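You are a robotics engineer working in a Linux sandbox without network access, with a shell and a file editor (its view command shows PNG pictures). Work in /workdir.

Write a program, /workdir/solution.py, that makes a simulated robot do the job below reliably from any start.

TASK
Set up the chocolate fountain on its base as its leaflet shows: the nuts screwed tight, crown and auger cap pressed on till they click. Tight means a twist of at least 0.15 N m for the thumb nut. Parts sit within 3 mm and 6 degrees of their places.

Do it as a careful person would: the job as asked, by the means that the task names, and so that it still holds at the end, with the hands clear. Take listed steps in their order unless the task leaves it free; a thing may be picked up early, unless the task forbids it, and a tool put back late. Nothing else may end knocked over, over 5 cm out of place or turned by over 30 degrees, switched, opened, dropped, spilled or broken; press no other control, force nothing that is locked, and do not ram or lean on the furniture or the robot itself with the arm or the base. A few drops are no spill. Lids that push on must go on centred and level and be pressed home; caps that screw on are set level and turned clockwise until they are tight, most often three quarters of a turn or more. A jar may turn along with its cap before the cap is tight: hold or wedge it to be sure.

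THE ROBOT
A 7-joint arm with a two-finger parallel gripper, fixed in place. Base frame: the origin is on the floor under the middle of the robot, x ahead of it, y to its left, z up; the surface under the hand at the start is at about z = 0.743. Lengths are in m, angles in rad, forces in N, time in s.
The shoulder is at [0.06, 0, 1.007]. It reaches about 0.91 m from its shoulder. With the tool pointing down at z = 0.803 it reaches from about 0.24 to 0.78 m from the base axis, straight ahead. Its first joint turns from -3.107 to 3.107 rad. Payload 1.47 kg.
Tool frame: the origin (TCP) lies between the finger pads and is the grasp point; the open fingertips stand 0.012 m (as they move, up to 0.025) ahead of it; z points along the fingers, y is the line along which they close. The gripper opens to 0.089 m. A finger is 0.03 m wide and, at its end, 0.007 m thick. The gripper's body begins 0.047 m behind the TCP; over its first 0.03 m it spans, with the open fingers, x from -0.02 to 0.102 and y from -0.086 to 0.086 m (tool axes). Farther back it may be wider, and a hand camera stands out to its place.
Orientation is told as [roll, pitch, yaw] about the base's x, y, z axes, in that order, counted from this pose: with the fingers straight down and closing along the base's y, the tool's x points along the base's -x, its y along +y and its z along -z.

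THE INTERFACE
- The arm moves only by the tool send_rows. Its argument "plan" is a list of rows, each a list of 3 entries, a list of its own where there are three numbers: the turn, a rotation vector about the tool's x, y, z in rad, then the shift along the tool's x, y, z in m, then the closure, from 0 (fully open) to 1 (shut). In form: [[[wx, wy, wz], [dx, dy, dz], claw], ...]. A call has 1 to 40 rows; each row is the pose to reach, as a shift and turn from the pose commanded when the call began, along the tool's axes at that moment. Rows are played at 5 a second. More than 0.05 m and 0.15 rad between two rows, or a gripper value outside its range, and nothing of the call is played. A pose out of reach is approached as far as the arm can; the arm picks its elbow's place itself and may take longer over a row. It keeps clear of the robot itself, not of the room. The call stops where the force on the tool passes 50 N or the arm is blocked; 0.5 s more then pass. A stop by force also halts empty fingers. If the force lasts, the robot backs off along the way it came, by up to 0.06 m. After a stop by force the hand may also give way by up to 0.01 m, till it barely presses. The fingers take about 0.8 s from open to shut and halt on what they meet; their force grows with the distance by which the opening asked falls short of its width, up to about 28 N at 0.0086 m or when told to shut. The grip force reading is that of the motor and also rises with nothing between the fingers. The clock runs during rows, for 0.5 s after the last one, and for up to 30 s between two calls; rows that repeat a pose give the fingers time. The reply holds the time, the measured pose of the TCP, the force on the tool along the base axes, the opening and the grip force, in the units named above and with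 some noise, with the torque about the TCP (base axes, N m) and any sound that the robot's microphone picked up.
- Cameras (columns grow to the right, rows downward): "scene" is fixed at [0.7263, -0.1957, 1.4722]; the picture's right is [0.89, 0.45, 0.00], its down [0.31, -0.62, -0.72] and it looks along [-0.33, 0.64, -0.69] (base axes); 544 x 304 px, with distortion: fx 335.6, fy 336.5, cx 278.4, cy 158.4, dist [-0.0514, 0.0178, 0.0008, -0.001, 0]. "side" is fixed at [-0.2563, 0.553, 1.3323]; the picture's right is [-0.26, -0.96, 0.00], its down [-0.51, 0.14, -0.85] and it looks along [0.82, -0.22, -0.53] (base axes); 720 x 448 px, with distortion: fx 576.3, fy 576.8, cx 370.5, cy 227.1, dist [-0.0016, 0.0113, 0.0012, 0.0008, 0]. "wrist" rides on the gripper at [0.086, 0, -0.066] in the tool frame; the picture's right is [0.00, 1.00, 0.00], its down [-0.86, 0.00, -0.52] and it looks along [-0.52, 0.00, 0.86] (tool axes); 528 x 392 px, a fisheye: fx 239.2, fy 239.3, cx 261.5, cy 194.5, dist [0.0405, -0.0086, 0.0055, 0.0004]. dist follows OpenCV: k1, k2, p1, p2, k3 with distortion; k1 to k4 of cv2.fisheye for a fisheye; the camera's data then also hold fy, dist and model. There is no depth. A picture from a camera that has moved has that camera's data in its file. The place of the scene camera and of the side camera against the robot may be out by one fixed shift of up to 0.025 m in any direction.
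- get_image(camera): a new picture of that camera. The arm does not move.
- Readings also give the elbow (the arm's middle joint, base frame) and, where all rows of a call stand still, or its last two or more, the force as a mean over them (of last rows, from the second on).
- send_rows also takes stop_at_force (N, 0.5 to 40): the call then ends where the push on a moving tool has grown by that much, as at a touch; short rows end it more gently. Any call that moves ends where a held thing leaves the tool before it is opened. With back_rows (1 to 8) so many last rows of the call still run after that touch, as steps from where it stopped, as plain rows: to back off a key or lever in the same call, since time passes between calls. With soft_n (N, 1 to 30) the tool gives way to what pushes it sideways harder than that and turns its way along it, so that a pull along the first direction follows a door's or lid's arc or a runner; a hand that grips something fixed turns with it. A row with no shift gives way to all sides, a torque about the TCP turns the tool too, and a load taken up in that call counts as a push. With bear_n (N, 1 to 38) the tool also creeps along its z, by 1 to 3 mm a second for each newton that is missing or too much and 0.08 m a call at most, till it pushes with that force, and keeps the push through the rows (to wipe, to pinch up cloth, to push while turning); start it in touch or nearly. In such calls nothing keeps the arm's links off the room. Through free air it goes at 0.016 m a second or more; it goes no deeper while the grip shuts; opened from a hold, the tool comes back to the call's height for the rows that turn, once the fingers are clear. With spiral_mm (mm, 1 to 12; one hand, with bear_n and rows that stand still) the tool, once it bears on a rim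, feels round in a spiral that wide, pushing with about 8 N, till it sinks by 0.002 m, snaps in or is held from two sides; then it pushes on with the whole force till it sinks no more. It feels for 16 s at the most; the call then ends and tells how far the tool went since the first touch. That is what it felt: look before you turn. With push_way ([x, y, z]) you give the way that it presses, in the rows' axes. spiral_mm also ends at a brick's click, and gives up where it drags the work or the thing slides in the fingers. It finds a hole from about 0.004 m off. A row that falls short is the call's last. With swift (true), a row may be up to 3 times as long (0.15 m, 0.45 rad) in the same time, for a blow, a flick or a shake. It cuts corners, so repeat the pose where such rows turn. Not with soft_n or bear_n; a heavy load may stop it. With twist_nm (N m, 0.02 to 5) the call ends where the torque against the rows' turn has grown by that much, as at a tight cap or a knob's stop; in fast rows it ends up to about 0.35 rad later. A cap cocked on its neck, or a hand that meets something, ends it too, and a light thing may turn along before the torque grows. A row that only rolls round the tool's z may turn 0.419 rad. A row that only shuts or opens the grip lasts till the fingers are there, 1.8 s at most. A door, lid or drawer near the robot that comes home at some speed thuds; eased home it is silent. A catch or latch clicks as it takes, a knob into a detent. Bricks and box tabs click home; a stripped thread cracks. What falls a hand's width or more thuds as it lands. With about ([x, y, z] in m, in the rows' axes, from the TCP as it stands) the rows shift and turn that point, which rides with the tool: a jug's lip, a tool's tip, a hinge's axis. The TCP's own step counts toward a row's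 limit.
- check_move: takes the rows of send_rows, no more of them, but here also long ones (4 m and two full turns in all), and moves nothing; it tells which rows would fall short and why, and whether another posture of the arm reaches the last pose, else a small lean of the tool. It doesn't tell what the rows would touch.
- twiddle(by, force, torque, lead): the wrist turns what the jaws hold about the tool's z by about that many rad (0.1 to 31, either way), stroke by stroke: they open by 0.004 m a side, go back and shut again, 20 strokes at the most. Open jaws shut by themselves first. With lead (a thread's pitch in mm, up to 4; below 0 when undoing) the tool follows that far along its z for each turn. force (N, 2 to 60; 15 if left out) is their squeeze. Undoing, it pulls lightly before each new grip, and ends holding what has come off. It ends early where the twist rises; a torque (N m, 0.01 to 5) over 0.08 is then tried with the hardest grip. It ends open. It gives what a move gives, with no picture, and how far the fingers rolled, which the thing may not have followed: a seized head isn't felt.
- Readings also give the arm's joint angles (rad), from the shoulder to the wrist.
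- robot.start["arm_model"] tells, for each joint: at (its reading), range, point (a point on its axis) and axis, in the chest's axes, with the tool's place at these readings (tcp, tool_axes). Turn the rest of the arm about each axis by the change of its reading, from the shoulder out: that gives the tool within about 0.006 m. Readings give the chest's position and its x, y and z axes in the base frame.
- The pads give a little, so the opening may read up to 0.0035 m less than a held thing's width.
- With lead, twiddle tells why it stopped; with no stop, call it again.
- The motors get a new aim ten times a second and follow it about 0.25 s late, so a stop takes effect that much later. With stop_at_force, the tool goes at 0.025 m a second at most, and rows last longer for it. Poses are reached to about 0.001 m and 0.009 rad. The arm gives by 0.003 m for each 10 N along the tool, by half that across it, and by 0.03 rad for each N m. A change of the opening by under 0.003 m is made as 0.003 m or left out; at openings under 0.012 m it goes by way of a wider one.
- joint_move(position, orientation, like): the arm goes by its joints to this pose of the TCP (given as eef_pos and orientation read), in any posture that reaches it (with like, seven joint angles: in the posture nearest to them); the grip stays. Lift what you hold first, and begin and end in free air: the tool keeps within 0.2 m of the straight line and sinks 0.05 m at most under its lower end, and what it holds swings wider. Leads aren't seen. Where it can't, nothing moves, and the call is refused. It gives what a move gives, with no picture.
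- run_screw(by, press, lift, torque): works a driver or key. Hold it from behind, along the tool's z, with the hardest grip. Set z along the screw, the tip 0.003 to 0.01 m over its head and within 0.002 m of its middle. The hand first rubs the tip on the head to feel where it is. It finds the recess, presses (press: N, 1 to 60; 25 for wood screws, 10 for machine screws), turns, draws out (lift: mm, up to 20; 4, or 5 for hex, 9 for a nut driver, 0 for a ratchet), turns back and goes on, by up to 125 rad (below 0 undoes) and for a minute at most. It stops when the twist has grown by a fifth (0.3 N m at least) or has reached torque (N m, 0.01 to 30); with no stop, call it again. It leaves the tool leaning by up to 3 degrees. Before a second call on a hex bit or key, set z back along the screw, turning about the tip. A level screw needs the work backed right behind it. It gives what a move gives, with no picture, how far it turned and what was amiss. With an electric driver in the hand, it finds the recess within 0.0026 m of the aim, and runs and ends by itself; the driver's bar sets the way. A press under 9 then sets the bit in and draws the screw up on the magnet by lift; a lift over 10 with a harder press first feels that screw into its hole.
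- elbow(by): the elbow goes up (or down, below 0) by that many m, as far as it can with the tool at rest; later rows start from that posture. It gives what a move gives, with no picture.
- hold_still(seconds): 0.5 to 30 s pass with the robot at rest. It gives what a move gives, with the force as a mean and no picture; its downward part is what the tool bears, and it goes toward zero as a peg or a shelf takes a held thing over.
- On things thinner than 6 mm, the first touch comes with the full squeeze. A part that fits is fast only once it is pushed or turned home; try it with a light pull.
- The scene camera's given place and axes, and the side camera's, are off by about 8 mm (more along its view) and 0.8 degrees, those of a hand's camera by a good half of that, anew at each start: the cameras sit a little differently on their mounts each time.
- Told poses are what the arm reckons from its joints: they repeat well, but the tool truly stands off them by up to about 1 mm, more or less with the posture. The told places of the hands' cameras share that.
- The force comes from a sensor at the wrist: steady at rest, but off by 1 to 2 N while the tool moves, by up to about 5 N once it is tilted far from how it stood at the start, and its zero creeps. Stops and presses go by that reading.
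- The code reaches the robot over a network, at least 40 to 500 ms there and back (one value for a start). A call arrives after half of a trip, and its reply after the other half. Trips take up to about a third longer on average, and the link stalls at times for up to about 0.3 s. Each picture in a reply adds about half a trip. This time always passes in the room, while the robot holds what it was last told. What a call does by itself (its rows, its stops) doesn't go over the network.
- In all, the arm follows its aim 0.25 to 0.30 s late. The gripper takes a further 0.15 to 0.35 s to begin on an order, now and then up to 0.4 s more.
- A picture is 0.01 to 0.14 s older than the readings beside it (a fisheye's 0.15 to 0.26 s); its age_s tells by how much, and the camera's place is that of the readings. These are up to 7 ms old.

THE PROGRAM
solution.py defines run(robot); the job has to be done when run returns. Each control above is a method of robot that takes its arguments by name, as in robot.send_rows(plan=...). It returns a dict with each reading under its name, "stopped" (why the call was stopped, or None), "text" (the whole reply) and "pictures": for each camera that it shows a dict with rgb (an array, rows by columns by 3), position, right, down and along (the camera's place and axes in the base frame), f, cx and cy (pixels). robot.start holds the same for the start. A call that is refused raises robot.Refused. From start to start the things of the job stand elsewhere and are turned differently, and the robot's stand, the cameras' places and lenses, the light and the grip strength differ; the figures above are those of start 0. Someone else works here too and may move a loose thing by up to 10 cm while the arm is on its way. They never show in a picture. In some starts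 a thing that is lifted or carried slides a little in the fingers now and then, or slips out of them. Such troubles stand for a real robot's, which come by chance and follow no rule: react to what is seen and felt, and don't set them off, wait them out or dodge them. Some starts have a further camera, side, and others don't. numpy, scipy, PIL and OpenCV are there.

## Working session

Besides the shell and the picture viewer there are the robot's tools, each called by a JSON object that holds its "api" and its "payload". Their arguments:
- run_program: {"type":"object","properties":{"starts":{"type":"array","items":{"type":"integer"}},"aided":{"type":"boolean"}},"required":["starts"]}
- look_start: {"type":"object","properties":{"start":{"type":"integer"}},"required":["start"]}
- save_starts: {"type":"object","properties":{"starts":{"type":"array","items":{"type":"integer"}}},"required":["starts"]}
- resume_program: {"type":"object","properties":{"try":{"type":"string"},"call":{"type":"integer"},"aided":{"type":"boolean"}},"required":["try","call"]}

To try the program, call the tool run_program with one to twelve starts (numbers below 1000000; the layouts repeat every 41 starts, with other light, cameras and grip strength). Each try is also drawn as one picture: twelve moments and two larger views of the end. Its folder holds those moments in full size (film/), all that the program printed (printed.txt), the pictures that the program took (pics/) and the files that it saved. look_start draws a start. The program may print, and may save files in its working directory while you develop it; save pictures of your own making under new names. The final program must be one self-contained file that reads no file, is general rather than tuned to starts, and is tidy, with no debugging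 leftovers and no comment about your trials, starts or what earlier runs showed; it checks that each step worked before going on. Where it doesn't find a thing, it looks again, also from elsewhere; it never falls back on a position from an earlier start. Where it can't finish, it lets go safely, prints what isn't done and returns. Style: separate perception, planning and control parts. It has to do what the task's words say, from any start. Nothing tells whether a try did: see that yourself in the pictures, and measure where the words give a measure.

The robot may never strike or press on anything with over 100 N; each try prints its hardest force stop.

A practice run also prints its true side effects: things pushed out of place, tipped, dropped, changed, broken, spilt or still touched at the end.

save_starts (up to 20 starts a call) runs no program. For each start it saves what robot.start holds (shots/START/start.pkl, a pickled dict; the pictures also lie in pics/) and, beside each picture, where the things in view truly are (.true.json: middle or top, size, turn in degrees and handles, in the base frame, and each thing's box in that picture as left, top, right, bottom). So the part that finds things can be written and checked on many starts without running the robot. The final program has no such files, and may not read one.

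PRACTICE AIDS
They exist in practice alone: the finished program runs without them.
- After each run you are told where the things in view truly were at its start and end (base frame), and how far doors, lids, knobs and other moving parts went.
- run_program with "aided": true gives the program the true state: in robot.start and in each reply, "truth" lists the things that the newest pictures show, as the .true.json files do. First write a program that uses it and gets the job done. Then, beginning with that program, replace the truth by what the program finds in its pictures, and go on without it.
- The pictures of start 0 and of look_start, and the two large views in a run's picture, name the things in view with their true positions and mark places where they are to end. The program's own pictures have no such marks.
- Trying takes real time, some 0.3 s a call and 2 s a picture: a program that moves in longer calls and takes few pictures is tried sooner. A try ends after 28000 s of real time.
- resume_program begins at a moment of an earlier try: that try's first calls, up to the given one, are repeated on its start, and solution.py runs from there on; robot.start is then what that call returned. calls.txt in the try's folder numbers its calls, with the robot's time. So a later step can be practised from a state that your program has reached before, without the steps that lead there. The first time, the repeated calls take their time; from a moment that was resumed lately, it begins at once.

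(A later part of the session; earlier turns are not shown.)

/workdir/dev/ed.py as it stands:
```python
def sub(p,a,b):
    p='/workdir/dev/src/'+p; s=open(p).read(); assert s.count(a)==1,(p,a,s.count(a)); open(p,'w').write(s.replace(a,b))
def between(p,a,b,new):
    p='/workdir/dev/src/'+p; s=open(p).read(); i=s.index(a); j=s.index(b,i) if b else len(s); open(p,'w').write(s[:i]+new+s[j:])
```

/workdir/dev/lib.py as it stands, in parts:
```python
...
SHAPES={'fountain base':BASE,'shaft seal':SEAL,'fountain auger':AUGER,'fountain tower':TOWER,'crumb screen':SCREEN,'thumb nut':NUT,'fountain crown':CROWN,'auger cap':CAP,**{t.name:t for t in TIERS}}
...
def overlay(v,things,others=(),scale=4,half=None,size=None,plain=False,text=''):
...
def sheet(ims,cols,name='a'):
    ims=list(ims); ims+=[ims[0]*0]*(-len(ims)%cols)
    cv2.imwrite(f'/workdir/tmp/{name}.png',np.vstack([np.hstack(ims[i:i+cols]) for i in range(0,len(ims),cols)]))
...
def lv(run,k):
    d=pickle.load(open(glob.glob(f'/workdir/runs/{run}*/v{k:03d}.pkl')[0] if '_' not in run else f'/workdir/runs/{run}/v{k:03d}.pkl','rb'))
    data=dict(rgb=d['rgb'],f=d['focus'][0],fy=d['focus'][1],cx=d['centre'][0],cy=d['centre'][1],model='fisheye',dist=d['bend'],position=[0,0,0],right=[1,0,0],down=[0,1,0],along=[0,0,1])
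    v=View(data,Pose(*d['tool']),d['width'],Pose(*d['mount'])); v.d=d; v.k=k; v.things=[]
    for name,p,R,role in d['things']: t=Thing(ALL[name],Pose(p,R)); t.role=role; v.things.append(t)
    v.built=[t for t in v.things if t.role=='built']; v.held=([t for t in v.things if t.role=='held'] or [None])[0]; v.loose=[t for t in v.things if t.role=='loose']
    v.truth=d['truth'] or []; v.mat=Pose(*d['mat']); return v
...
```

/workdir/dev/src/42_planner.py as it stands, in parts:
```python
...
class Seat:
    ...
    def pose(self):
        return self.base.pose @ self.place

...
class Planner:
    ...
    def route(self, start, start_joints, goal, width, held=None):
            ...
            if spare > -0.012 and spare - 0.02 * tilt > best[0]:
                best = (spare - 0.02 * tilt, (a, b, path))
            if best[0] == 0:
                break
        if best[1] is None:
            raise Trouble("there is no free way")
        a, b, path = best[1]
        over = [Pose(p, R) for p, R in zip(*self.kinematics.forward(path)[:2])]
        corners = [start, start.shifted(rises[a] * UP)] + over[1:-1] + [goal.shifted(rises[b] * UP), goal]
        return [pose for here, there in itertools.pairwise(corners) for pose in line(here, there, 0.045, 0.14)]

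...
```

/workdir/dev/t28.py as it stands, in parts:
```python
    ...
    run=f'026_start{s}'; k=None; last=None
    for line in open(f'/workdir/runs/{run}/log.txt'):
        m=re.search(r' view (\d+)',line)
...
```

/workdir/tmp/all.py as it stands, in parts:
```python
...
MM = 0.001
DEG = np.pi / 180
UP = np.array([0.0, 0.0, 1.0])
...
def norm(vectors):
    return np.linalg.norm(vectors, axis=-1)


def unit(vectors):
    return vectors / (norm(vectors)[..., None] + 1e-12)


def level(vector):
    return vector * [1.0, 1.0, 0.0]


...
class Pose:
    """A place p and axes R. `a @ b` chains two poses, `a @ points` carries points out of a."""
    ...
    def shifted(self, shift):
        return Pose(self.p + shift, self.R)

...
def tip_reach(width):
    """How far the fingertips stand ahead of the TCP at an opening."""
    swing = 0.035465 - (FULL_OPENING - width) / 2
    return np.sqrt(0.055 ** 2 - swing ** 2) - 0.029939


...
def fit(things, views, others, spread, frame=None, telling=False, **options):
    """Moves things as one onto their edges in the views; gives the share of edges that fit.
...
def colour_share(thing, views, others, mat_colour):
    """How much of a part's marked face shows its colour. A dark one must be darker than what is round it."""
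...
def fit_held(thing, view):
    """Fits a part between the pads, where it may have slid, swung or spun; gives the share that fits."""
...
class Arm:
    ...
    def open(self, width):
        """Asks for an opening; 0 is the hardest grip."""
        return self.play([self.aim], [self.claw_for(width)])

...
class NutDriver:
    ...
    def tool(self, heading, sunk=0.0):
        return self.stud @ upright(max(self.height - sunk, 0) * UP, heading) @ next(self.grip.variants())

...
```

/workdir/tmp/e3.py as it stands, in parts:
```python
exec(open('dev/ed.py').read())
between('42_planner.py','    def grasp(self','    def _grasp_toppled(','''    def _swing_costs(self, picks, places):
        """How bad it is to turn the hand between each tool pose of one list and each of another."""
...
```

```bash
cd /workdir; python - <<'EOF'
exec(open('dev/ed.py').read())
sub('42_planner.py','''        corners = [start, start.shifted(rises[a] * UP)] + over[1:-1] + [goal.shifted(rises[b] * UP), goal]
''','''        corners = [start] + 2 * [start.shifted(rises[a] * UP)] + over[1:-1] + [goal.shifted(rises[b] * UP), goal]
''')
EOF
cat > dev/t52.py <<'EOF'
# colour share in refit views
exec(open('/workdir/dev/lib.py').read())
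import re
R={}
for f in sorted(glob.glob('/workdir/runs/02[6-9]_start*/log.txt')):
    run=f.split('/')[-2]; k=None
    for l in open(f):
        m=re.search(r' view (\d+)',l)
        if m: k=int(m[1])
        m=re.search(r'= refit <(thumb nut|shaft seal|auger cap) .*? s([\d.]+)> -> <[a-z ]*\[(.*?)\] t([\d.]+) s([\d.]+)> (\w+)',l)
        if m:
            v=lv(run,k); p=np.array(m[3].split(),float)*1e-3; th=min([t for t in v.loose if t.shape.name==m[1]],key=lambda t:norm(t.pose.p-p)); th.pose=Pose(p,th.pose.R)
            c=colour_share(th,[v],[t for t in v.things if t is not th],v.d['mat_colour'])
            tr=[norm(np.array(t['centre'])-th.middle) for t in v.truth if t['name']==m[1]]
            R.setdefault(m[1],[]).append((c,float(m[2]),float(m[5]),m[6],run[:3]+'_'+run[9:],k,min(tr,default=9)*1e3))
for n,r in R.items():
    r.sort(); print(n,len(r),'median',r[len(r)//2][0])
    for x in r[:14]: print('  c%.2f before %.2f after %.2f %s %s v%d miss %.0f'%x)
EOF
python dev/t52.py | head -60
```

```text
shaft seal 48 median 0.972972972972973
  c0.00 before 0.79 after 0.00 False 026_2 v6 miss 2
  c0.00 before 0.80 after 0.00 False 027_28 v6 miss 0
  c0.86 before 0.78 after 0.62 True 026_2 v13 miss 1
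  c0.97 before 0.70 after 0.73 True 027_11 v6 miss 2
  c0.97 before 0.71 after 0.82 True 027_14 v32 miss 3
  c0.97 before 0.73 after 0.70 True 027_11 v7 miss 1
  c0.97 before 0.73 after 0.73 True 026_0 v13 miss 1
  c0.97 before 0.75 after 0.72 True 026_1 v7 miss 0
  c0.97 before 0.76 after 0.67 True 026_5 v12 miss 1
  c0.97 before 0.76 after 0.67 True 027_21 v7 miss 1
  c0.97 before 0.76 after 0.72 True 026_3 v7 miss 2
  c0.97 before 0.76 after 0.78 True 026_2 v12 miss 2
  c0.97 before 0.77 after 0.58 True 026_4 v7 miss 1
  c0.97 before 0.77 after 0.62 True 026_8 v7 miss 1
thumb nut 144 median 0.96875
  c0.00 before 0.40 after 0.24 True 026_20 v50 miss 384
  c0.00 before 0.57 after 0.35 True 027_11 v23 miss 1
  c0.00 before 0.60 after 0.00 False 027_20 v28 miss 52
  c0.00 before 0.74 after 0.00 False 027_12 v30 miss 83
  c0.22 before 0.38 after 0.25 True 026_20 v66 miss 384
  c0.22 before 0.67 after 0.46 True 026_0 v36 miss 1
  c0.38 before 0.24 after 0.00 False 026_20 v51 miss 384
  c0.44 before 0.72 after 0.57 True 027_11 v22 miss 0
  c0.50 before 0.25 after 0.00 False 026_20 v67 miss 384
  c0.50 before 0.32 after 0.31 True 026_20 v41 miss 3
  c0.50 before 0.80 after 0.67 True 026_0 v35 miss 1
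  c0.62 before 0.50 after 0.32 True 026_20 v40 miss 3
  c0.81 before 0.73 after 0.70 True 027_21 v23 miss 1
  c0.84 before 0.66 after 0.68 True 027_11 v29 miss 1
auger cap 36 median 0.972972972972973
  c0.65 before 0.88 after 0.83 True 027_24 v86 miss 1
  c0.68 before 0.90 after 0.73 True 026_2 v92 miss 2
  c0.70 before 0.88 after 0.77 True 027_13 v73 miss 1
  c0.73 before 0.91 after 0.85 True 026_1 v84 miss 1
  c0.81 before 0.94 after 0.81 True 026_0 v89 miss 0
  c0.84 before 0.91 after 0.83 True 026_4 v94 miss 1
  c0.95 before 0.87 after 0.74 True 027_7 v83 miss 1
  c0.95 before 0.92 after 0.82 True 027_9 v71 miss 1
  c0.97 before 0.67 after 0.87 True 027_7 v82 miss 1
  c0.97 before 0.67 after 0.88 True 026_7 v117 miss 1
  c0.97 before 0.70 after 0.90 True 026_2 v91 miss 2
  c0.97 before 0.71 after 0.83 True 027_16 v101 miss 3
  c0.97 before 0.72 after 0.85 True 027_11 v86 miss 1
  c0.97 before 0.73 after 0.88 True 027_10 v79 miss 2
```

```bash
cd /workdir; dev/T 027 5 7 11 | head -50; grep -n "view\|refit\|TROUBLE" runs/027_start7/log.txt | sed 's/  */ /g' | grep -B6 "did not close" | cut -c1-160 | head -12
```

```text
== 7
 216 < sits True
 216 < fit_next DONE 4
 216 > pick <thumb nut [ 426.1 -192. 743.1] t2.3 s0.55> None
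 220 = refit <thumb nut [ 426.6 -191.9 743.2] t2.0 s0.50> True
 223 = refit <thumb nut [ 427.3 -191.5 742.5] t1.8 s0.46> True
 227 TROUBLE pick the fingers did not close well on the thumb nut
 248 < fallen_onto
 248 > pick <thumb nut [ 495.3 -215.1 742. ] t1.9 s0.71> None
 252 = refit <thumb nut [ 495.8 -214.2 742.3] t3.2 s0.60> True
 255 = refit <thumb nut [ 495.8 -214. 742.3] t3.8 s0.39> True
 262 = fit_held <thumb nut [ 495.2 -213.5 782.6] t3.9 s0.19> 0.1878
 262 TROUBLE pick the thumb nut is not seen square between the fingers
 652 > release
 654 > click_on <auger cap [ 549. -106. 971.6] t0.5 s0.62> seat[ 548.5 -105.8 972.3] 0.0300 0.0030
 656 = fit_fountain <base [ 548.9 -106. 815. ] t0.0 y0.4 s0.55> 0.4637
 656 > press [0.5489, -0.106, 1.0023] 0.0030 42 
 662 < press False
 664 TROUBLE click_on the auger cap did not click
== 11
 756 > release
 758 > click_on <auger cap [651.7 308.7 973.7] t0.1 s0.68> seat[651.4 308.7 972.7] 0.0300 0.0030
 760 = fit_fountain <base [651.6 308.4 815.3] t0.0 y47.8 s0.60> 0.4849
 760 > press [0.6516, 0.3084, 1.0026] 0.0030 42 
 764 < press False
 766 TROUBLE click_on the auger cap did not click
279: 149 274.0 view 25
358: 216 461.6 view 26
370: 220 471.4 view 27
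371: 220 471.4 = refit <thumb nut [ 426.1 -192. 743.1] t2.3 s0.55> -> <thumb nut [ 426.6 -191.9 743.2] t2.0 s0.50> True
376: 223 475.0 view 28
377: 223 475.0 = refit <thumb nut [ 426.6 -191.9 743.2] t2.0 s0.50> -> <thumb nut [ 427.3 -191.5 742.5] t1.8 s0.46> True
384: 227 482.5 TROUBLE pick the fingers did not close well on the thumb nut
```

```bash
cd /workdir; grep -n "view\|fit_held\|TROUBLE" runs/027_start7/log.txt | sed 's/  */ /g' | grep -B2 "not seen square" | cut -c1-160 | head -4; dev/V 027_start7 3 1.5 plain crop=110,100,420,380 27 28 36 37 027_start11:23 026_start0:36
```

```text
447: 262 561.0 view 36
448: 262 561.0 = fit_held <thumb nut [ 495.1 -213.7 781.8] t3.9 s0.39> -> <thumb nut [ 495.2 -213.5 782.6] t3.9 s0.19> 0.1878
449: 262 561.0 TROUBLE pick the thumb nut is not seen square between the fingers
```

View /workdir/tmp/a.png

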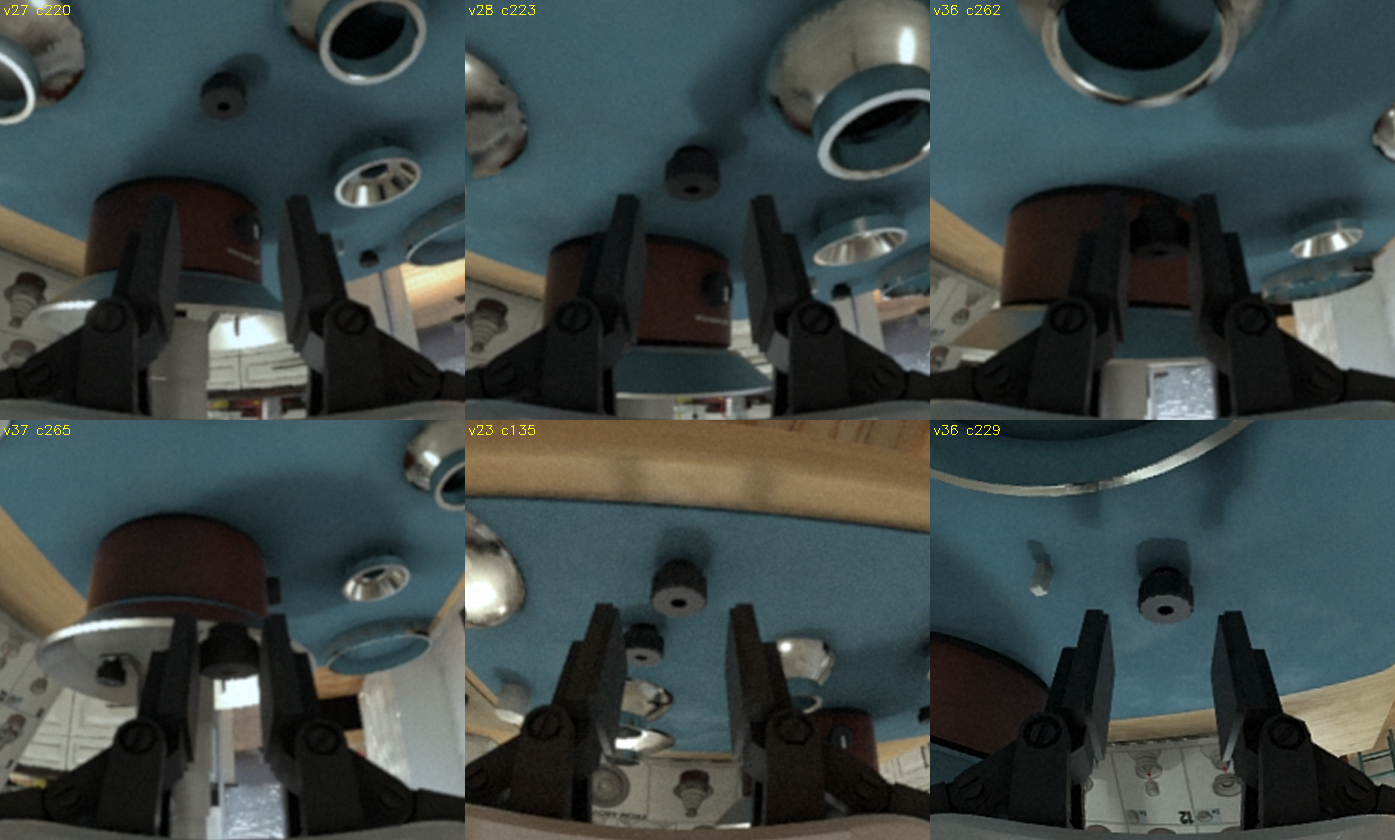

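```bash
cd /workdir; cat dev/t42.py; python dev/t42.py '02[67]' | cut -c1-170 | head -50
```

```text
import re,glob,sys,numpy as np
pat=re.compile(r'^ *(\d+) .*= fit_held <([a-z ]*) \[([^\]]*)\] t(\S+)(?: y\S+)? s(\S+)> -> <[a-z ]* \[([^\]]*)\] t(\S+)(?: y\S+)? s(\S+)>')
for f in sorted(glob.glob('/workdir/runs/%s_start*/log.txt'%sys.argv[1])):
    out=[]; first=False
    for l in open(f):
        if '> pick' in l: first=True
        m=pat.match(l)
        if m:
            d=np.array(m[6].split(),float)-np.array(m[3].split(),float); dt=abs(float(m[7])-float(m[4]))
            if np.linalg.norm(d)>1.8 or dt>3.5: out.append('%s%s c%s d%s t%s>%s s%s'%('*' if first else '',m[2][:9],m[1],np.round(d,1).tolist(),m[4],m[7],m[8]))
            first=False
    print(f[14:-8],' | '.join(out))
026_start0 shaft sea c53 d[-1.1, -1.1, -2.3] t0.0>2.6 s0.66 | *crumb scr c497 d[-1.7, 2.0, -1.2] t0.1>0.8 s0.83
026_start1 *shaft sea c30 d[-0.5, -0.9, -2.0] t3.6>1.8 s0.72
026_start10 *shaft sea c30 d[-1.9, 1.0, -2.4] t2.2>4.3 s0.56 | *crumb scr c1288 d[0.2, -0.7, 2.6] t0.4>1.1 s0.69
026_start2 shaft sea c59 d[-0.9, -1.1, -1.5] t0.3>0.5 s0.52 | *crumb scr c502 d[3.4, 1.7, 5.4] t0.2>0.7 s0.55
026_start20 *shaft sea c31 d[0.3, 1.6, -1.6] t1.5>5.1 s0.53 | tower c103 d[-1.0, 4.4, -0.2] t0.2>1.7 s0.64 | *thumb nut c327 d[0.2, 0.6, 1.2] t3.1>7.2 s0.25
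026_start3 shaft sea c36 d[2.1, 0.4, -3.7] t0.2>1.4 s0.57 | tower c112 d[-8.0, -22.7, 12.1] t0.1>11.6 s0.42 | tower c128 d[-0.6, 2.6, -8.0] t0.2>1.2 s0.48 | tower c131 d[
026_start4 shaft sea c35 d[-2.0, 0.3, -1.8] t0.1>5.5 s0.60 | *crumb scr c395 d[3.0, -2.4, -0.4] t0.2>0.3 s0.68 | *crumb scr c451 d[1.4, -1.1, -0.6] t0.1>0.7 s0.74
026_start5 *shaft sea c46 d[1.4, 0.2, -2.0] t0.9>2.6 s0.66 | *crumb scr c467 d[1.6, 0.8, -1.5] t0.3>0.8 s0.77
026_start7 *shaft sea c30 d[1.0, -1.7, -2.2] t1.3>5.2 s0.57 | tower c126 d[8.0, 23.4, 11.8] t0.1>11.7 s0.28 | tower c143 d[-0.6, -0.9, 4.6] t0.4>0.2 s0.48 | tower c192 d[
026_start8 tower c102 d[5.3, 27.6, 2.1] t0.1>10.6 s0.67 | *crumb scr c396 d[-0.5, -0.6, 2.8] t0.1>1.6 s0.85 | *crumb scr c432 d[3.0, -2.3, -1.6] t0.3>0.8 s0.80
027_start10 *crumb scr c514 d[0.0, -0.7, 2.7] t0.2>1.2 s0.68
027_start11 *thumb nut c353 d[-9.0, 7.7, -6.1] t3.3>31.7 s0.30
027_start12 
027_start13 *crumb scr c386 d[1.3, 0.9, -1.7] t0.6>1.4 s0.75
027_start14 shaft sea c82 d[-1.5, -1.3, -1.7] t0.2>5.5 s0.60 | *shaft sea c154 d[1.6, 1.8, 0.1] t18.4>8.3 s0.57 | *thumb nut c461 d[0.4, -0.6, 2.6] t2.0>7.7 s0.32 | *crum
027_start16 *shaft sea c31 d[3.5, -2.1, -3.4] t0.9>7.4 s0.60 | *crumb scr c514 d[4.5, 0.9, -0.2] t0.0>0.2 s0.80 | auger cap c796 d[0.4, 0.3, 3.0] t0.3>4.2 s0.71 | *auger 
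027_start20 *shaft sea c32 d[0.3, 1.4, -1.4] t1.7>4.9 s0.54 | *thumb nut c316 d[-1.2, 0.0, -0.3] t56.5>50.3 s0.59 | *crumb scr c427 d[-0.1, -1.1, 2.7] t0.4>1.1 s0.77
027_start21 *shaft sea c35 d[1.6, 1.3, -2.3] t0.8>2.4 s0.56 | *crumb scr c429 d[4.1, -3.2, -1.9] t0.4>0.7 s0.69 | largest t c469 d[-0.1, 2.2, -0.2] t0.1>0.7 s0.51 | large
027_start24 *shaft sea c30 d[-1.5, 0.1, -1.6] t1.3>3.5 s0.65 | *crumb scr c497 d[3.1, -0.5, 2.3] t0.4>1.5 s0.71
027_start28 
027_start7 *shaft sea c35 d[1.3, -2.2, -3.4] t1.7>4.6 s0.58 | *crumb scr c454 d[-0.2, -0.9, 2.9] t0.1>1.6 s0.70 | *auger cap c646 d[0.0, -1.0, -2.5] t2.2>2.3 s0.70
027_start9 *crumb scr c394 d[-0.7, -1.7, 3.7] t0.3>1.8 s0.76
```

```bash
cd /workdir; cat > dev/t53.py <<'EOF'
# held part: prior overlay (top) and logged fit (bottom);  t53 name run:call ...
exec(open('/workdir/dev/lib.py').read())
import re
A,B,C=[],[],[]
for a in sys.argv[1:]:
    run,call=a.split(':'); run=run.replace('_','_start'); k=[int(re.search(r'view (\d+)',l)[1]) for l in open(f'/workdir/runs/{run}/log.txt') if re.match(rf' *{call} .* view ',l)][0]
    v=lv(run,k); th=v.held; C.append(overlay(v,[th],half=38,size=230,plain=True,text=a+f' w{v.width*1e3:.1f}')); A.append(overlay(v,[th],half=38,size=230)); p0=th.pose; th.share=.6; s=fit_held(th,v)
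    B.append(overlay(v,[th],half=38,size=230,text='%.2f t%.0f'%(s,th.pose.tilt/DEG)))
    tr=min([t for t in v.truth if SHAPES.get(t['name']) is th.shape] or [None],key=lambda t:norm(np.array(t['centre'])-th.middle) if t else 0)
    if tr: print(a,'prior-truth',(p0@th.shape.middle-tr['centre'])*1e3,'fit-truth',(th.middle-tr['centre'])*1e3,'tilt true',tr['tilt'],'prior %.1f fit %.1f'%(p0.tilt/DEG,th.pose.tilt/DEG))
sheet(C+A+B,len(A))
EOF
python dev/t53.py 027_16:31 027_7:35 027_14:82 027_14:154 027_11:353 027_14:461
```

```text
027_16:31 prior-truth [-1.02 -0.51 -0.5 ] fit-truth [ 2.08 -2.31 -3.96] tilt true 0 prior 0.9 fit 7.4
027_7:35 prior-truth [-0.12  0.53  0.62] fit-truth [ 1.05 -1.43 -2.84] tilt true 0 prior 1.7 fit 4.6
027_14:82 prior-truth [-1.8  -0.82 -1.6 ] fit-truth [-2.97 -1.81 -3.36] tilt true 1 prior 0.2 fit 5.5
027_14:154 prior-truth [-1.83 -1.03 -0.57] fit-truth [-0.76  0.14 -0.21] tilt true 3 prior 18.4 fit 8.3
027_11:353 prior-truth [-0.14  0.47  0.97] fit-truth [-5.58  5.23 -6.32] tilt true 0 prior 3.3 fit 31.7
027_14:461 prior-truth [ 0.21  1.22 -2.21] fit-truth [0.23 1.26 0.34] tilt true 16 prior 2.0 fit 7.7
```

View /workdir/tmp/a.png

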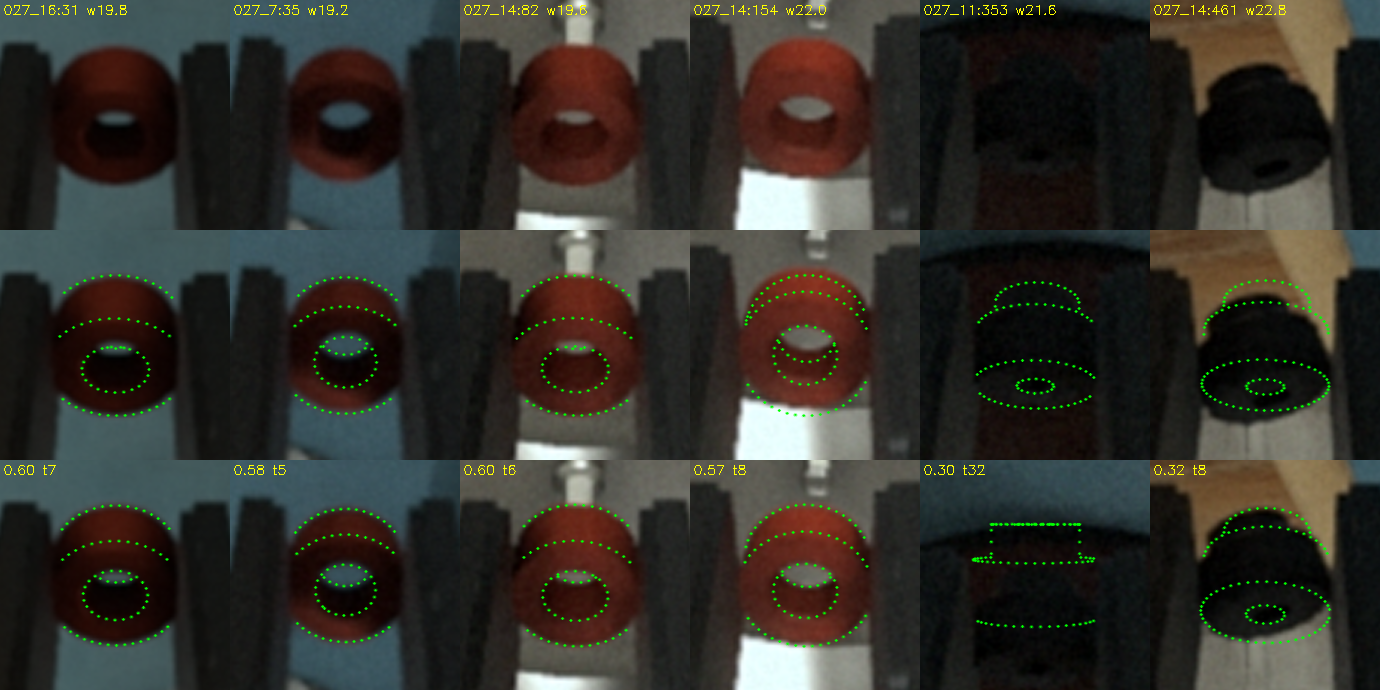

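```bash
cd /workdir; cat > dev/t54.py <<'EOF'
# first look at each held part: tight vs free fit
exec(open('/workdir/dev/lib.py').read())
import re
R={}
for f in sorted(glob.glob('/workdir/runs/%s_start*/log.txt'%sys.argv[1])):
    run=f.split('/')[-2]; first=False
    for l in open(f):
        if '> pick' in l: first=True
        m=re.search(r' view (\d+)',l)
        if m: k=int(m[1])
        if '= fit_held' in l and first:
            first=False; v=lv(run,k); th=v.held; p0=th.pose
            closing, pinch = v.tool.R[:, 1], v.tool @ [0, 0, tip_reach(v.width) - 6 * MM]
            tr=min([t for t in v.truth if SHAPES.get(t['name']) is th.shape] or [None],key=lambda t:norm(np.array(t['centre'])-th.middle) if t else 0)
            def ff(a,b,swing):
                th.pose=p0; sw=unit(np.cross(closing,p0.axis)); s=fit([th],[v],[],[a,.2*MM,b,.3*DEG,swing,0],Pose(pinch,np.c_[sw,np.cross(p0.axis,sw),p0.axis]))
                return s,(norm(level(th.middle-tr['centre']))*1e3 if tr else 0),(abs(th.pose.tilt/DEG-tr['tilt']) if tr else 0)
            R.setdefault(th.shape.name,[]).append((v.width*1e3,*ff(.5*MM,.5*MM,.8*DEG),*ff(4*MM,4*MM,7*DEG),*ff(1.5*MM,4*MM,5*DEG)))
for n,r in R.items():
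    r=np.array(r); q=lambda x:'/'.join('%.2f'%a for a in np.percentile(x,[0,50,90,100]))
    print(n,len(r),'w',q(r[:,0]),'\n   tight s',q(r[:,1]),'err',q(r[:,2]),'tilt',q(r[:,3]),'\n   free gain',q(r[:,4]-r[:,1]),'err',q(r[:,5]),'tilt',q(r[:,6]),'\n   half gain',q(r[:,7]-r[:,1]),'err',q(r[:,8]),'tilt',q(r[:,9]))
    if n=='thumb nut': print(np.sort(r[:,0]).round(1))
EOF
python dev/t54.py '02[67]' | head -60
```

```text
shaft seal 22 w 19.10/19.85/20.09/22.00 
   tight s 0.37/0.48/0.57/0.63 err 0.27/0.78/1.19/1.53 tilt 0.11/1.12/2.47/14.66 
   free gain 0.01/0.07/0.12/0.20 err 0.78/1.71/2.22/3.16 tilt 0.32/1.80/5.10/5.34 
   half gain 0.01/0.06/0.11/0.20 err 0.39/1.41/1.88/2.80 tilt 0.12/1.66/4.66/6.12
auger 21 w 25.50/25.90/26.00/26.10 
   tight s 0.38/0.50/0.61/0.72 err 0.12/0.73/1.11/1.47 tilt 0.09/0.19/0.47/0.58 
   free gain -0.01/0.00/0.02/0.03 err 0.10/0.72/1.41/1.83 tilt 0.10/0.28/0.55/0.63 
   half gain -0.01/0.00/0.02/0.02 err 0.13/0.65/1.19/1.70 tilt 0.11/0.26/0.44/0.61
tower 24 w 33.50/34.10/34.40/34.60 
   tight s 0.45/0.54/0.68/0.70 err 10.49/11.93/12.75/13.23 tilt 0.06/0.23/0.48/0.61 
   free gain -0.06/-0.00/0.00/0.00 err 10.46/11.85/12.74/13.23 tilt 0.06/0.24/0.48/1.93 
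   half gain -0.00/-0.00/0.00/0.00 err 10.46/11.92/12.74/13.23 tilt 0.06/0.24/0.48/0.62
thumb nut 66 w 21.10/21.80/22.10/22.80 
   tight s 0.09/0.64/0.75/0.80 err 0.17/0.73/1.15/1.67 tilt 1.15/2.26/3.09/54.77 
   free gain -0.00/0.02/0.14/0.20 err 0.03/0.81/1.39/1.88 tilt 0.74/1.92/2.45/50.76 
   half gain -0.01/0.02/0.13/0.19 err 0.14/0.74/1.33/1.68 tilt 0.44/1.92/2.47/52.16
[21.1 21.1 21.2 21.3 21.3 21.5 21.5 21.5 21.6 21.6 21.6 21.6 21.6 21.6 21.6 21.6 21.6 21.6 21.6 21.6 21.7 21.7 21.7 21.7 21.7 21.7 21.7 21.8 21.8 21.8 21.8 21.8 21.8 21.8 21.9 21.9 22.  22.  22.  22.  22.  22.  22.
 22.  22.  22.  22.  22.  22.  22.  22.  22.  22.  22.  22.  22.1 22.1 22.1 22.1 22.1 22.1 22.1 22.1 22.1 22.7 22.8]
crumb screen 24 w 1.90/2.40/3.27/3.60 
   tight s 0.28/0.74/0.82/0.86 err 0.16/0.85/2.71/4.31 tilt 0.13/0.77/2.30/3.18 
   free gain -0.12/0.01/0.23/0.27 err 0.17/0.76/1.66/2.00 tilt 0.06/0.50/2.12/2.56 
   half gain -0.12/0.01/0.23/0.27 err 0.19/0.82/1.57/1.83 tilt 0.07/0.49/2.11/2.48
largest tier 20 w 54.20/54.75/55.30/55.40 
   tight s 0.57/0.68/0.72/0.74 err 0.27/0.84/1.27/1.68 tilt 0.14/0.77/1.11/1.29 
   free gain -0.01/0.00/0.01/0.01 err 0.24/0.91/1.43/1.60 tilt 0.10/0.84/1.49/1.67 
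   half gain -0.01/0.00/0.01/0.01 err 0.24/0.90/1.42/1.61 tilt 0.08/0.84/1.54/1.69
large tier 19 w 49.90/50.30/50.80/50.90 
   tight s 0.41/0.49/0.59/0.67 err 0.11/0.67/1.20/1.57 tilt 0.34/1.51/2.01/3.33 
   free gain -0.02/0.01/0.02/0.05 err 0.11/1.12/1.98/2.64 tilt 0.52/2.88/7.36/9.38 
   half gain -0.02/0.01/0.02/0.04 err 0.11/1.06/1.76/2.43 tilt 0.51/2.31/6.37/8.66
small tier 18 w 45.50/46.10/46.40/46.50 
   tight s 0.47/0.59/0.68/0.70 err 0.36/0.69/1.18/1.52 tilt 0.15/0.91/1.83/3.68 
   free gain -0.05/0.01/0.02/0.04 err 0.38/0.91/1.86/2.29 tilt 0.56/1.19/6.19/7.57 
   half gain -0.03/0.01/0.02/0.03 err 0.38/0.85/2.08/2.30 tilt 0.52/1.08/6.26/7.47
smallest tier 18 w 41.50/42.00/42.20/42.20 
   tight s 0.53/0.66/0.70/0.72 err 0.23/0.64/1.24/1.80 tilt 0.71/1.44/1.66/1.98 
   free gain -0.01/0.00/0.01/0.01 err 0.22/0.71/1.29/1.64 tilt 0.94/1.58/2.34/2.62 
   half gain -0.01/0.00/0.01/0.01 err 0.22/0.69/1.29/1.70 tilt 1.15/1.56/2.24/2.64
crown 18 w 54.70/55.65/56.10/56.20 
   tight s 0.57/0.61/0.65/0.65 err 0.24/0.83/1.11/1.36 tilt 0.10/0.52/1.33/1.99 
   free gain -0.00/0.00/0.00/0.01 err 0.28/0.78/1.16/1.38 tilt 0.20/0.54/1.51/1.74 
   half gain -0.00/0.00/0.01/0.01 err 0.28/0.78/1.16/1.38 tilt 0.18/0.55/1.51/1.73
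auger cap 18 w 25.50/25.90/26.00/26.10 
   tight s 0.47/0.63/0.73/0.76 err 0.20/1.04/1.47/2.00 tilt 1.12/2.25/2.66/2.88 
   free gain 0.00/0.04/0.09/0.12 err 0.21/1.21/1.82/2.30 tilt 1.17/2.36/2.81/2.89 
   half gain 0.00/0.03/0.09/0.11 err 0.20/1.22/1.81/2.28 tilt 1.15/2.38/2.81/2.98
```

```bash
cd /workdir; W=150 dev/L 027_start14 30 40 | head -16; echo; W=150 dev/L 027_start14 76 128 | grep -v "travel\|fit_fount\|hold 0" | sed 's/ q \[[^]]*\] e[0-9.]*//' | head -64
```

```text
 30 85.6 . send 5 [283.7 603.4 829. ] F [-0.1 0.2 0.2] T0.00 h139.9 w 40.8 g 0 q [ 1.2 0.7 -0. 1.4 0.1 1. 1.9] e1.19
 30 85.6 < recover cpu0
 30 85.6 > fit_next
 30 85.6 > survey [shaft seal auger tower thumb nut thumb nut thumb nut crumb screen largest tier large tier small tier smallest tier crown auger
 30 85.6 > travel P[203.6 409.3 960.9]h35/27 0.0888
 31 91.3 . send 20 [203.2 409.1 960.7] F [-0.1 0. 0.1] T-0.02 h-145.7 w 88.4 g 0 q [ 1.3 -0.3 0. 2.5 -0.5 0.6 1.1] e1.30
 31 91.3 < travel cpu0
 32 92.7 . hold 0 [203.2 409.2 960.9] F [-0.2 -0.1 0.1] T-0.02 h-145.7 w 88.4 g 0 q [ 1.3 -0.3 0. 2.5 -0.5 0.6 1.1] e1.30
 33 92.7 view 8
 33 92.7 > travel P[372.2 246.1 960.9]h57/27 0.0888
 34 97.0 . send 14 [371.9 246.2 960.4] F [-0.1 -0.2 0.1] T-0.01 h-123.5 w 88.4 g 0 q [ 1.3 -0.7 -0.7 2.7 -0.4 0.6 -0.1] e1.26
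 35 98.5 . elbo 0 [371.8 246.3 960.5] F [ 0. -0.1 0.1] T-0.01 h-123.5 w 88.4 g 0 q [ 1. -0.6 -0.5 2.7 -0.1 0.5 -0.3] e1.28
 35 98.5 < travel cpu0
 36 99.8 . hold 0 [371.9 246.3 960.7] F [ 0.1 0. -0.1] T-0.01 h-123.5 w 88.4 g 0 q [ 1. -0.6 -0.5 2.7 -0.1 0.5 -0.3] e1.28
 37 99.8 view 9
 37 99.8 > travel P[476.6 199.1 960.9]h-10/27 0.0888

 77 227.4 view 21
 77 227.4 = fit_held <shaft seal [283.2 604. 782. ] t1.5 s0.68> -> <shaft seal [282.2 604.6 781. ] t0.4 s0.49> 0.4867
 77 227.4 < pick cpu1
 77 227.4 > bring seat[535. 454.6 814.5]
 78 232.5 . send 17 [536.1 454.7 872.6] F [-0.2 -0.3 0. ] T-0.01 h-135.6 w 19.6 g 4
 79 233.7 . elbo 0 [536.1 454.8 872.7] F [-0.2 -0.3 0.1] T-0.01 h-135.6 w 19.6 g 4
 79 233.7 > lower_to seat[535. 454.6 814.5] 0.0300
 79 233.7 < lower_to h 29.9 cpu0
 80 235.2 . send 3 [536.1 454.9 872.7] F [-0.2 -0.2 0. ] T-0.01 h-135.6 w 19.6 g 5
 82 236.6 view 22
 82 236.6 = fit_held <shaft seal [535.2 454.2 844.4] t0.2 s0.49> -> <shaft seal [533.7 452.9 842.7] t5.5 s0.60> 0.6022
 83 238.9 . send 4 [535.3 455. 875.3] F [-0.1 -0.2 0.1] T0.00 h-134.9 w 19.6 g 5
 85 240.2 view 23
 85 240.2 = fit_held <shaft seal [535.1 454.8 845. ] t0.2 s0.60> -> <shaft seal [535. 454.9 845. ] t0.2 s0.56> 0.5631
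 86 242.3 . send 3 [535.3 454. 874.9] F [-0.1 -0.3 -0.1] T-0.01 h-135.7 w 19.6 g 5
 86 242.3 < bring cpu0
 86 242.3 > lower_to seat[535.3 454.4 814.8] -0.0020 0.0150 [0.0]
 87 244.6 . send 13 {'stop_at_force': 4.0} [535.2 454.4 859. ] F [-0.1 -0.3 0. ] T-0.01 h-135.7 w 21.2 g 8 q [ 0.5 0.7 0.4 1.4 -0.3 1. 0.1
 88 245.9 . send 2 [535.3 454.4 862.8] F [-0.2 -0.5 0.1] T-0.01 h-135.7 w 21.6 g 11
 89 247.3 . send 3 [536. 455.5 863.7] F [-0.2 -0.4 -0.1] T-0.01 h-135.7 w 21.6 g 11
 90 248.9 . send 9 {'stop_at_force': 4.0} [536.3 455.4 859.6] F [ 0. -0.3 0. ] T-0.01 h-135.7 w 21.2 g 11 q [ 0.5 0.7 0.4 1.4 -0.3 1. 0.1
 91 250.1 . send 2 [535.2 455.1 863. ] F [-0.2 -0.2 -0.1] T0.00 h-135.7 w 21.2 g 11
 92 251.5 . send 3 [534.5 454.1 863.1] F [-0.2 -0.1 0. ] T-0.01 h-135.7 w 21.2 g 11
 93 253.3 . send 9 {'stop_at_force': 4.0} [534.8 454.3 856.7] F [0.3 0.1 0.5] T0.00 h-135.7 w 21.2 g 11
 93 253.3 < lower_to h 11.7 cpu0
 93 253.3 > release
 94 254.7 . send 1 [534.8 454.3 856.6] F [-0.2 -0.4 0. ] T0.00 h-135.7 w 30.8 g 0
 95 256.4 . send 4 [534.1 454.2 886.6] F [-0.2 -0.1 -0.2] T-0.02 h-135.7 w 30.8 g 0
 95 256.4 < release <shaft seal [534.5 454.3 826.5] t0.1 s0.56> cpu0
 95 256.4 > press [0.5353, 0.4544, 0.8358] 0.0125 38 
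 96 261.6 . send 19 [535. 454.8 870.2] F [-0.2 -0.3 0. ] T-0.01 h-30.1 w 12.8 g 0
 97 263.1 . elbo 0 [535.1 454.6 870.5] F [ 0. -0.1 0.1] T-0.02 h-30.0 w 12.8 g 0
 98 264.9 . send 13 {'stop_at_force': 4.0} [535.1 454.1 867.2] F [-0.9 -1. 0.3] T-0.01 h-30.1 w 12.8 g 0 q [ 0.6 0.8 0.2 1.3 -0.2 1.1 -1.8]
 99 266.2 . send 2 [535.1 454.1 867.3] F [-0.6 -0.8 1.9] T-0.01 h-30.1 w 12.8 g 0
 100 267.4 . send 2 [534. 453.5 865.4] F [-2.2 -1.6 2.6] T-0.02 h-30.0 w 13.2 g 1
 101 268.7 . send 2 [533.8 453. 864.7] F [-1.8 -2. 3.4] T-0.01 h-30.1 w 13.2 g 1
 102 269.9 . send 2 [533.8 453. 864.6] F [-2. -2.1 5.2] T-0.01 h-30.1 w 13.2 g 1
 103 271.2 . send 2 [532.8 452.5 862.3] F [-1.4 -0.7 3.7] T0.00 h-30.1 w 12.8 g 0
 104 272.4 . send 2 [532.8 452.4 862.2] F [-0.9 -1.6 5.7] T-0.01 h-30.1 w 12.8 g 0
 105 273.7 . send 2 [532.7 452.3 862. ] F [-1. -0.6 6.5] T-0.01 h-30.1 w 12.8 g 0
 106 275.0 . send 2 [532.7 452.3 861.9] F [-1.4 -0.9 7.7] T-0.01 h-30.1 w 12.8 g 0
 107 276.2 . send 2 [532.4 452.3 861.5] F [-1. -1.2 9.7] T-0.01 h-30.1 w 13.2 g 1
 108 277.5 . send 2 [532.2 452.4 861.1] F [-1.4 -1.6 10.9] T-0.02 h-30.1 w 13.2 g 2
 109 278.7 . send 2 [532.2 452.2 860.8] F [-2. -0.9 11.9] T-0.01 h-30.1 w 13.2 g 2
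 110 280.5 . send 2 [532. 452.1 860.5] F [-3.1 -2.1 13.6] T-0.02 h-30.1 w 13.2 g 4
 111 283.5 . send 2 [531.8 451.9 860.7] F [-0.7 0. 1.1] T-0.07 h-30.3 w 12.4 g 25 stopped in row 
 112 284.6 . send 4 [531.3 452.3 861.3] F [-0.9 -0.5 -0.4] T-0.01 h-30.4 w 12.8 g 1 stopped in row 2
 112 284.6 < press False cpu0
 113 286.3 . send 4 [531.1 452.8 891.4] F [-0.3 -0.2 -0.1] T-0.01 h-30.4 w 12.4 g 0
 114 287.7 . send 1 [531.2 452.7 891.4] F [-0.2 0. -0.2] T-0.01 h-30.4 w 39.6 g 0
 114 287.7 > sits <shaft seal [534.5 454.3 826.5] t0.1 s0.56> seat[535.3 454.4 814.8]
 116 289.1 view 24
 116 289.1 = fit_seated <shaft seal [534.5 454.3 826.5] t0.1 s0.56> -> <shaft seal [535.2 454.1 827.5] t3.3 s0.48> 0.4821
 117 299.7 . send 40 [370.2 503.1 872.2] F [-0.2 -0.1 -0.5] T0.03 h164.0 w 88.8 g 0
 118 300.8 . send 1 [370.1 503.2 872.7] F [-0.2 -0.2 -0.2] T0.05 h164.0 w 88.8 g 0
 120 302.1 view 25
 120 302.1 = fit_seated <shaft seal [535.2 454.1 827.5] t3.3 s0.48> -> <shaft seal [534.8 454.3 827.7] t6.0 s0.58> 0.5780
 121 312.6 . send 40 [481.8 367.3 974.1] F [-0.7 -0.1 -0.4] T-0.06 h-106.4 w 88.8 g 0
 122 315.8 . send 12 [564.5 335. 837.7] F [-0.5 -0.1 0. ] T-0.05 h-76.0 w 88.8 g 0
 124 317.2 view 26
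 124 317.2 = fit_seated <shaft seal [534.8 454.3 827.7] t6.0 s0.58> -> <shaft seal [535.1 453.7 827.2] t8.9 s0.66> 0.6552
 124 317.2 < sits False cpu2
 124 317.2 TROUBLE fit_next the shaft seal does not sit right
 124 317.2 > recover
```

```bash
cd /workdir; W=190 dev/L 027_start14 24 29 | sed 's/ q \[[^]]*\] e[0-9.]*//' | tail -9; for s in 16; do W=190 dev/L 027_start$s | grep -n -B9 "TROUBLE" | grep -v "fit_fountain\|lift_clear\|refind" | cut -c1-170 | head -44; done
```

```text
 24 74.2 > travel P[283.3 604. 793.9]h-40/1
 25 76.8 . send 5 [283.3 604.3 794.1] F [-0.2 0.1 0. ] T0.00 h140.2 w 35.6 g 0
 25 76.8 < travel cpu0
 26 79.2 . send 8 {'stop_at_force': 4.0} [283.4 603.4 769.2] F [0. 0.1 0.1] T-0.01 h140.2 w 35.6 g 0
 27 81.0 . send 1 [283.3 603.5 768.9] F [-0.2 -0.1 0.4] T0.00 h139.9 w 15.9 g 22
 28 82.2 . send 1 [283.3 603.5 768.9] F [-0.1 0. 0. ] T-0.01 h139.9 w 34.8 g 0
 28 82.2 TROUBLE pick the fingers did not close well on the shaft seal
 28 82.2 > recover
 29 83.7 . send 1 [283.3 603.5 768.9] F [-0.2 0. -0.1] T0.00 h139.9 w 40.8 g 0
40- 98 208.2 > sits <auger [645.5 350.8 825.1] t0.4 y47.8 s0.53> seat[644.1 350.5 824. ]
42- 100 209.5 = fit_seated <auger [645.5 350.8 825.1] t0.4 y47.8 s0.53> -> <auger [644.5 350.4 824.4] t0.1 y48.1 s0.50> 0.5012
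43- 100 209.5 < sits True cpu0
44- 100 209.5 < fit_next DONE 2 cpu3
45- 100 209.5 > fit_next
46- 100 209.5 > pick <tower [494.2 480.5 741.6] t0.1 y48.8 s0.58> seat[644.2 350.5 813.6]
47- 105 221.3 = refit <tower [494.2 480.5 741.6] t0.1 y48.8 s0.58> -> <tower [494.4 480.4 742.3] t0.2 y48.7 s0.43> True
48- 108 225.7 = refit <tower [494.4 480.4 742.3] t0.2 y48.7 s0.43> -> <tower [494.4 480.4 742.3] t0.2 y48.7 s0.00> False
49: 108 225.7 TROUBLE pick the tower is no longer where it was
--
198- 541 1373.5 = refit <largest tier [817.5 203.8 741.5] t0.1 s0.66> -> <largest tier [817.7 203.6 742.1] t0.9 s0.74> True
199- 546 1380.0 = refit <largest tier [817.7 203.6 742.1] t0.9 s0.74> -> <largest tier [817.7 203.7 742.6] t0.9 s0.82> True
200- 554 1392.9 = fit_held <largest tier [818.4 204.1 781.9] t0.9 s0.82> -> <largest tier [818.2 204.2 782.1] t0.8 s0.67> 0.6701
201- 554 1392.9 > bring seat[640.4 345.8 851.1]
202- 558 1408.8 > lower_to seat[640.4 345.8 851.1] 0.1437
203- 558 1408.8 < lower_to h 144.5 cpu0
204- 561 1411.5 = fit_held <largest tier [641. 345.5 995.1] t0.2 s0.67> -> <largest tier [640.8 345.5 994.8] t0.3 s0.56> 0.5558
206- 563 1415.5 > lower_to seat[639.8 346. 851.1] -0.0020 0.0040 [0.0]
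207: 626 1513.9 TROUBLE lower_to the largest tier does not go down
--
314- 791 1841.8 = fit_held <auger cap [742.1 98.1 782.4] t2.2 s0.82> -> <auger cap [742. 98.4 782. ] t2.6 s0.65> 0.6521
315- 791 1841.8 > bring seat[638.7 345.9 971. ]
316- 793 1849.0 > lower_to seat[638.7 345.9 971. ] 0.0207
317- 793 1849.0 < lower_to h 20.8 cpu0
318- 796 1851.8 = fit_held <auger cap [638.6 345.7 992.1] t0.3 s0.65> -> <auger cap [639. 346. 995.1] t4.2 s0.71> 0.7056
320- 799 1855.2 = fit_held <auger cap [638.9 346.3 991.9] t0.2 s0.71> -> <auger cap [638.9 346.3 991.9] t0.2 s0.69> 0.6932
322- 800 1857.3 > lower_to seat[639.3 346.2 970.7] -0.0020 0.0060 [0.0]
323: 838 1912.6 TROUBLE lower_to the auger cap does not go down
--
332- 847 1928.6 < recover cpu3
333- 847 1928.6 > fit_next
334- 847 1928.6 > bring seat[639.2 345.7 972.3]
335- 849 1936.5 > lower_to seat[639.2 345.7 972.3] 0.0207
336- 849 1936.5 < lower_to h 20.8 cpu0
337- 852 1939.2 = fit_held <auger cap [639.2 345.9 993.2] t0.2 s0.71> -> <auger cap [639. 345.8 993.1] t0.5 s0.71> 0.7113
339- 853 1941.4 > lower_to seat[639.4 346.2 971.9] -0.0020 0.0060 [0.0]
340: 892 1998.7 TROUBLE lower_to the auger cap does not go down
```

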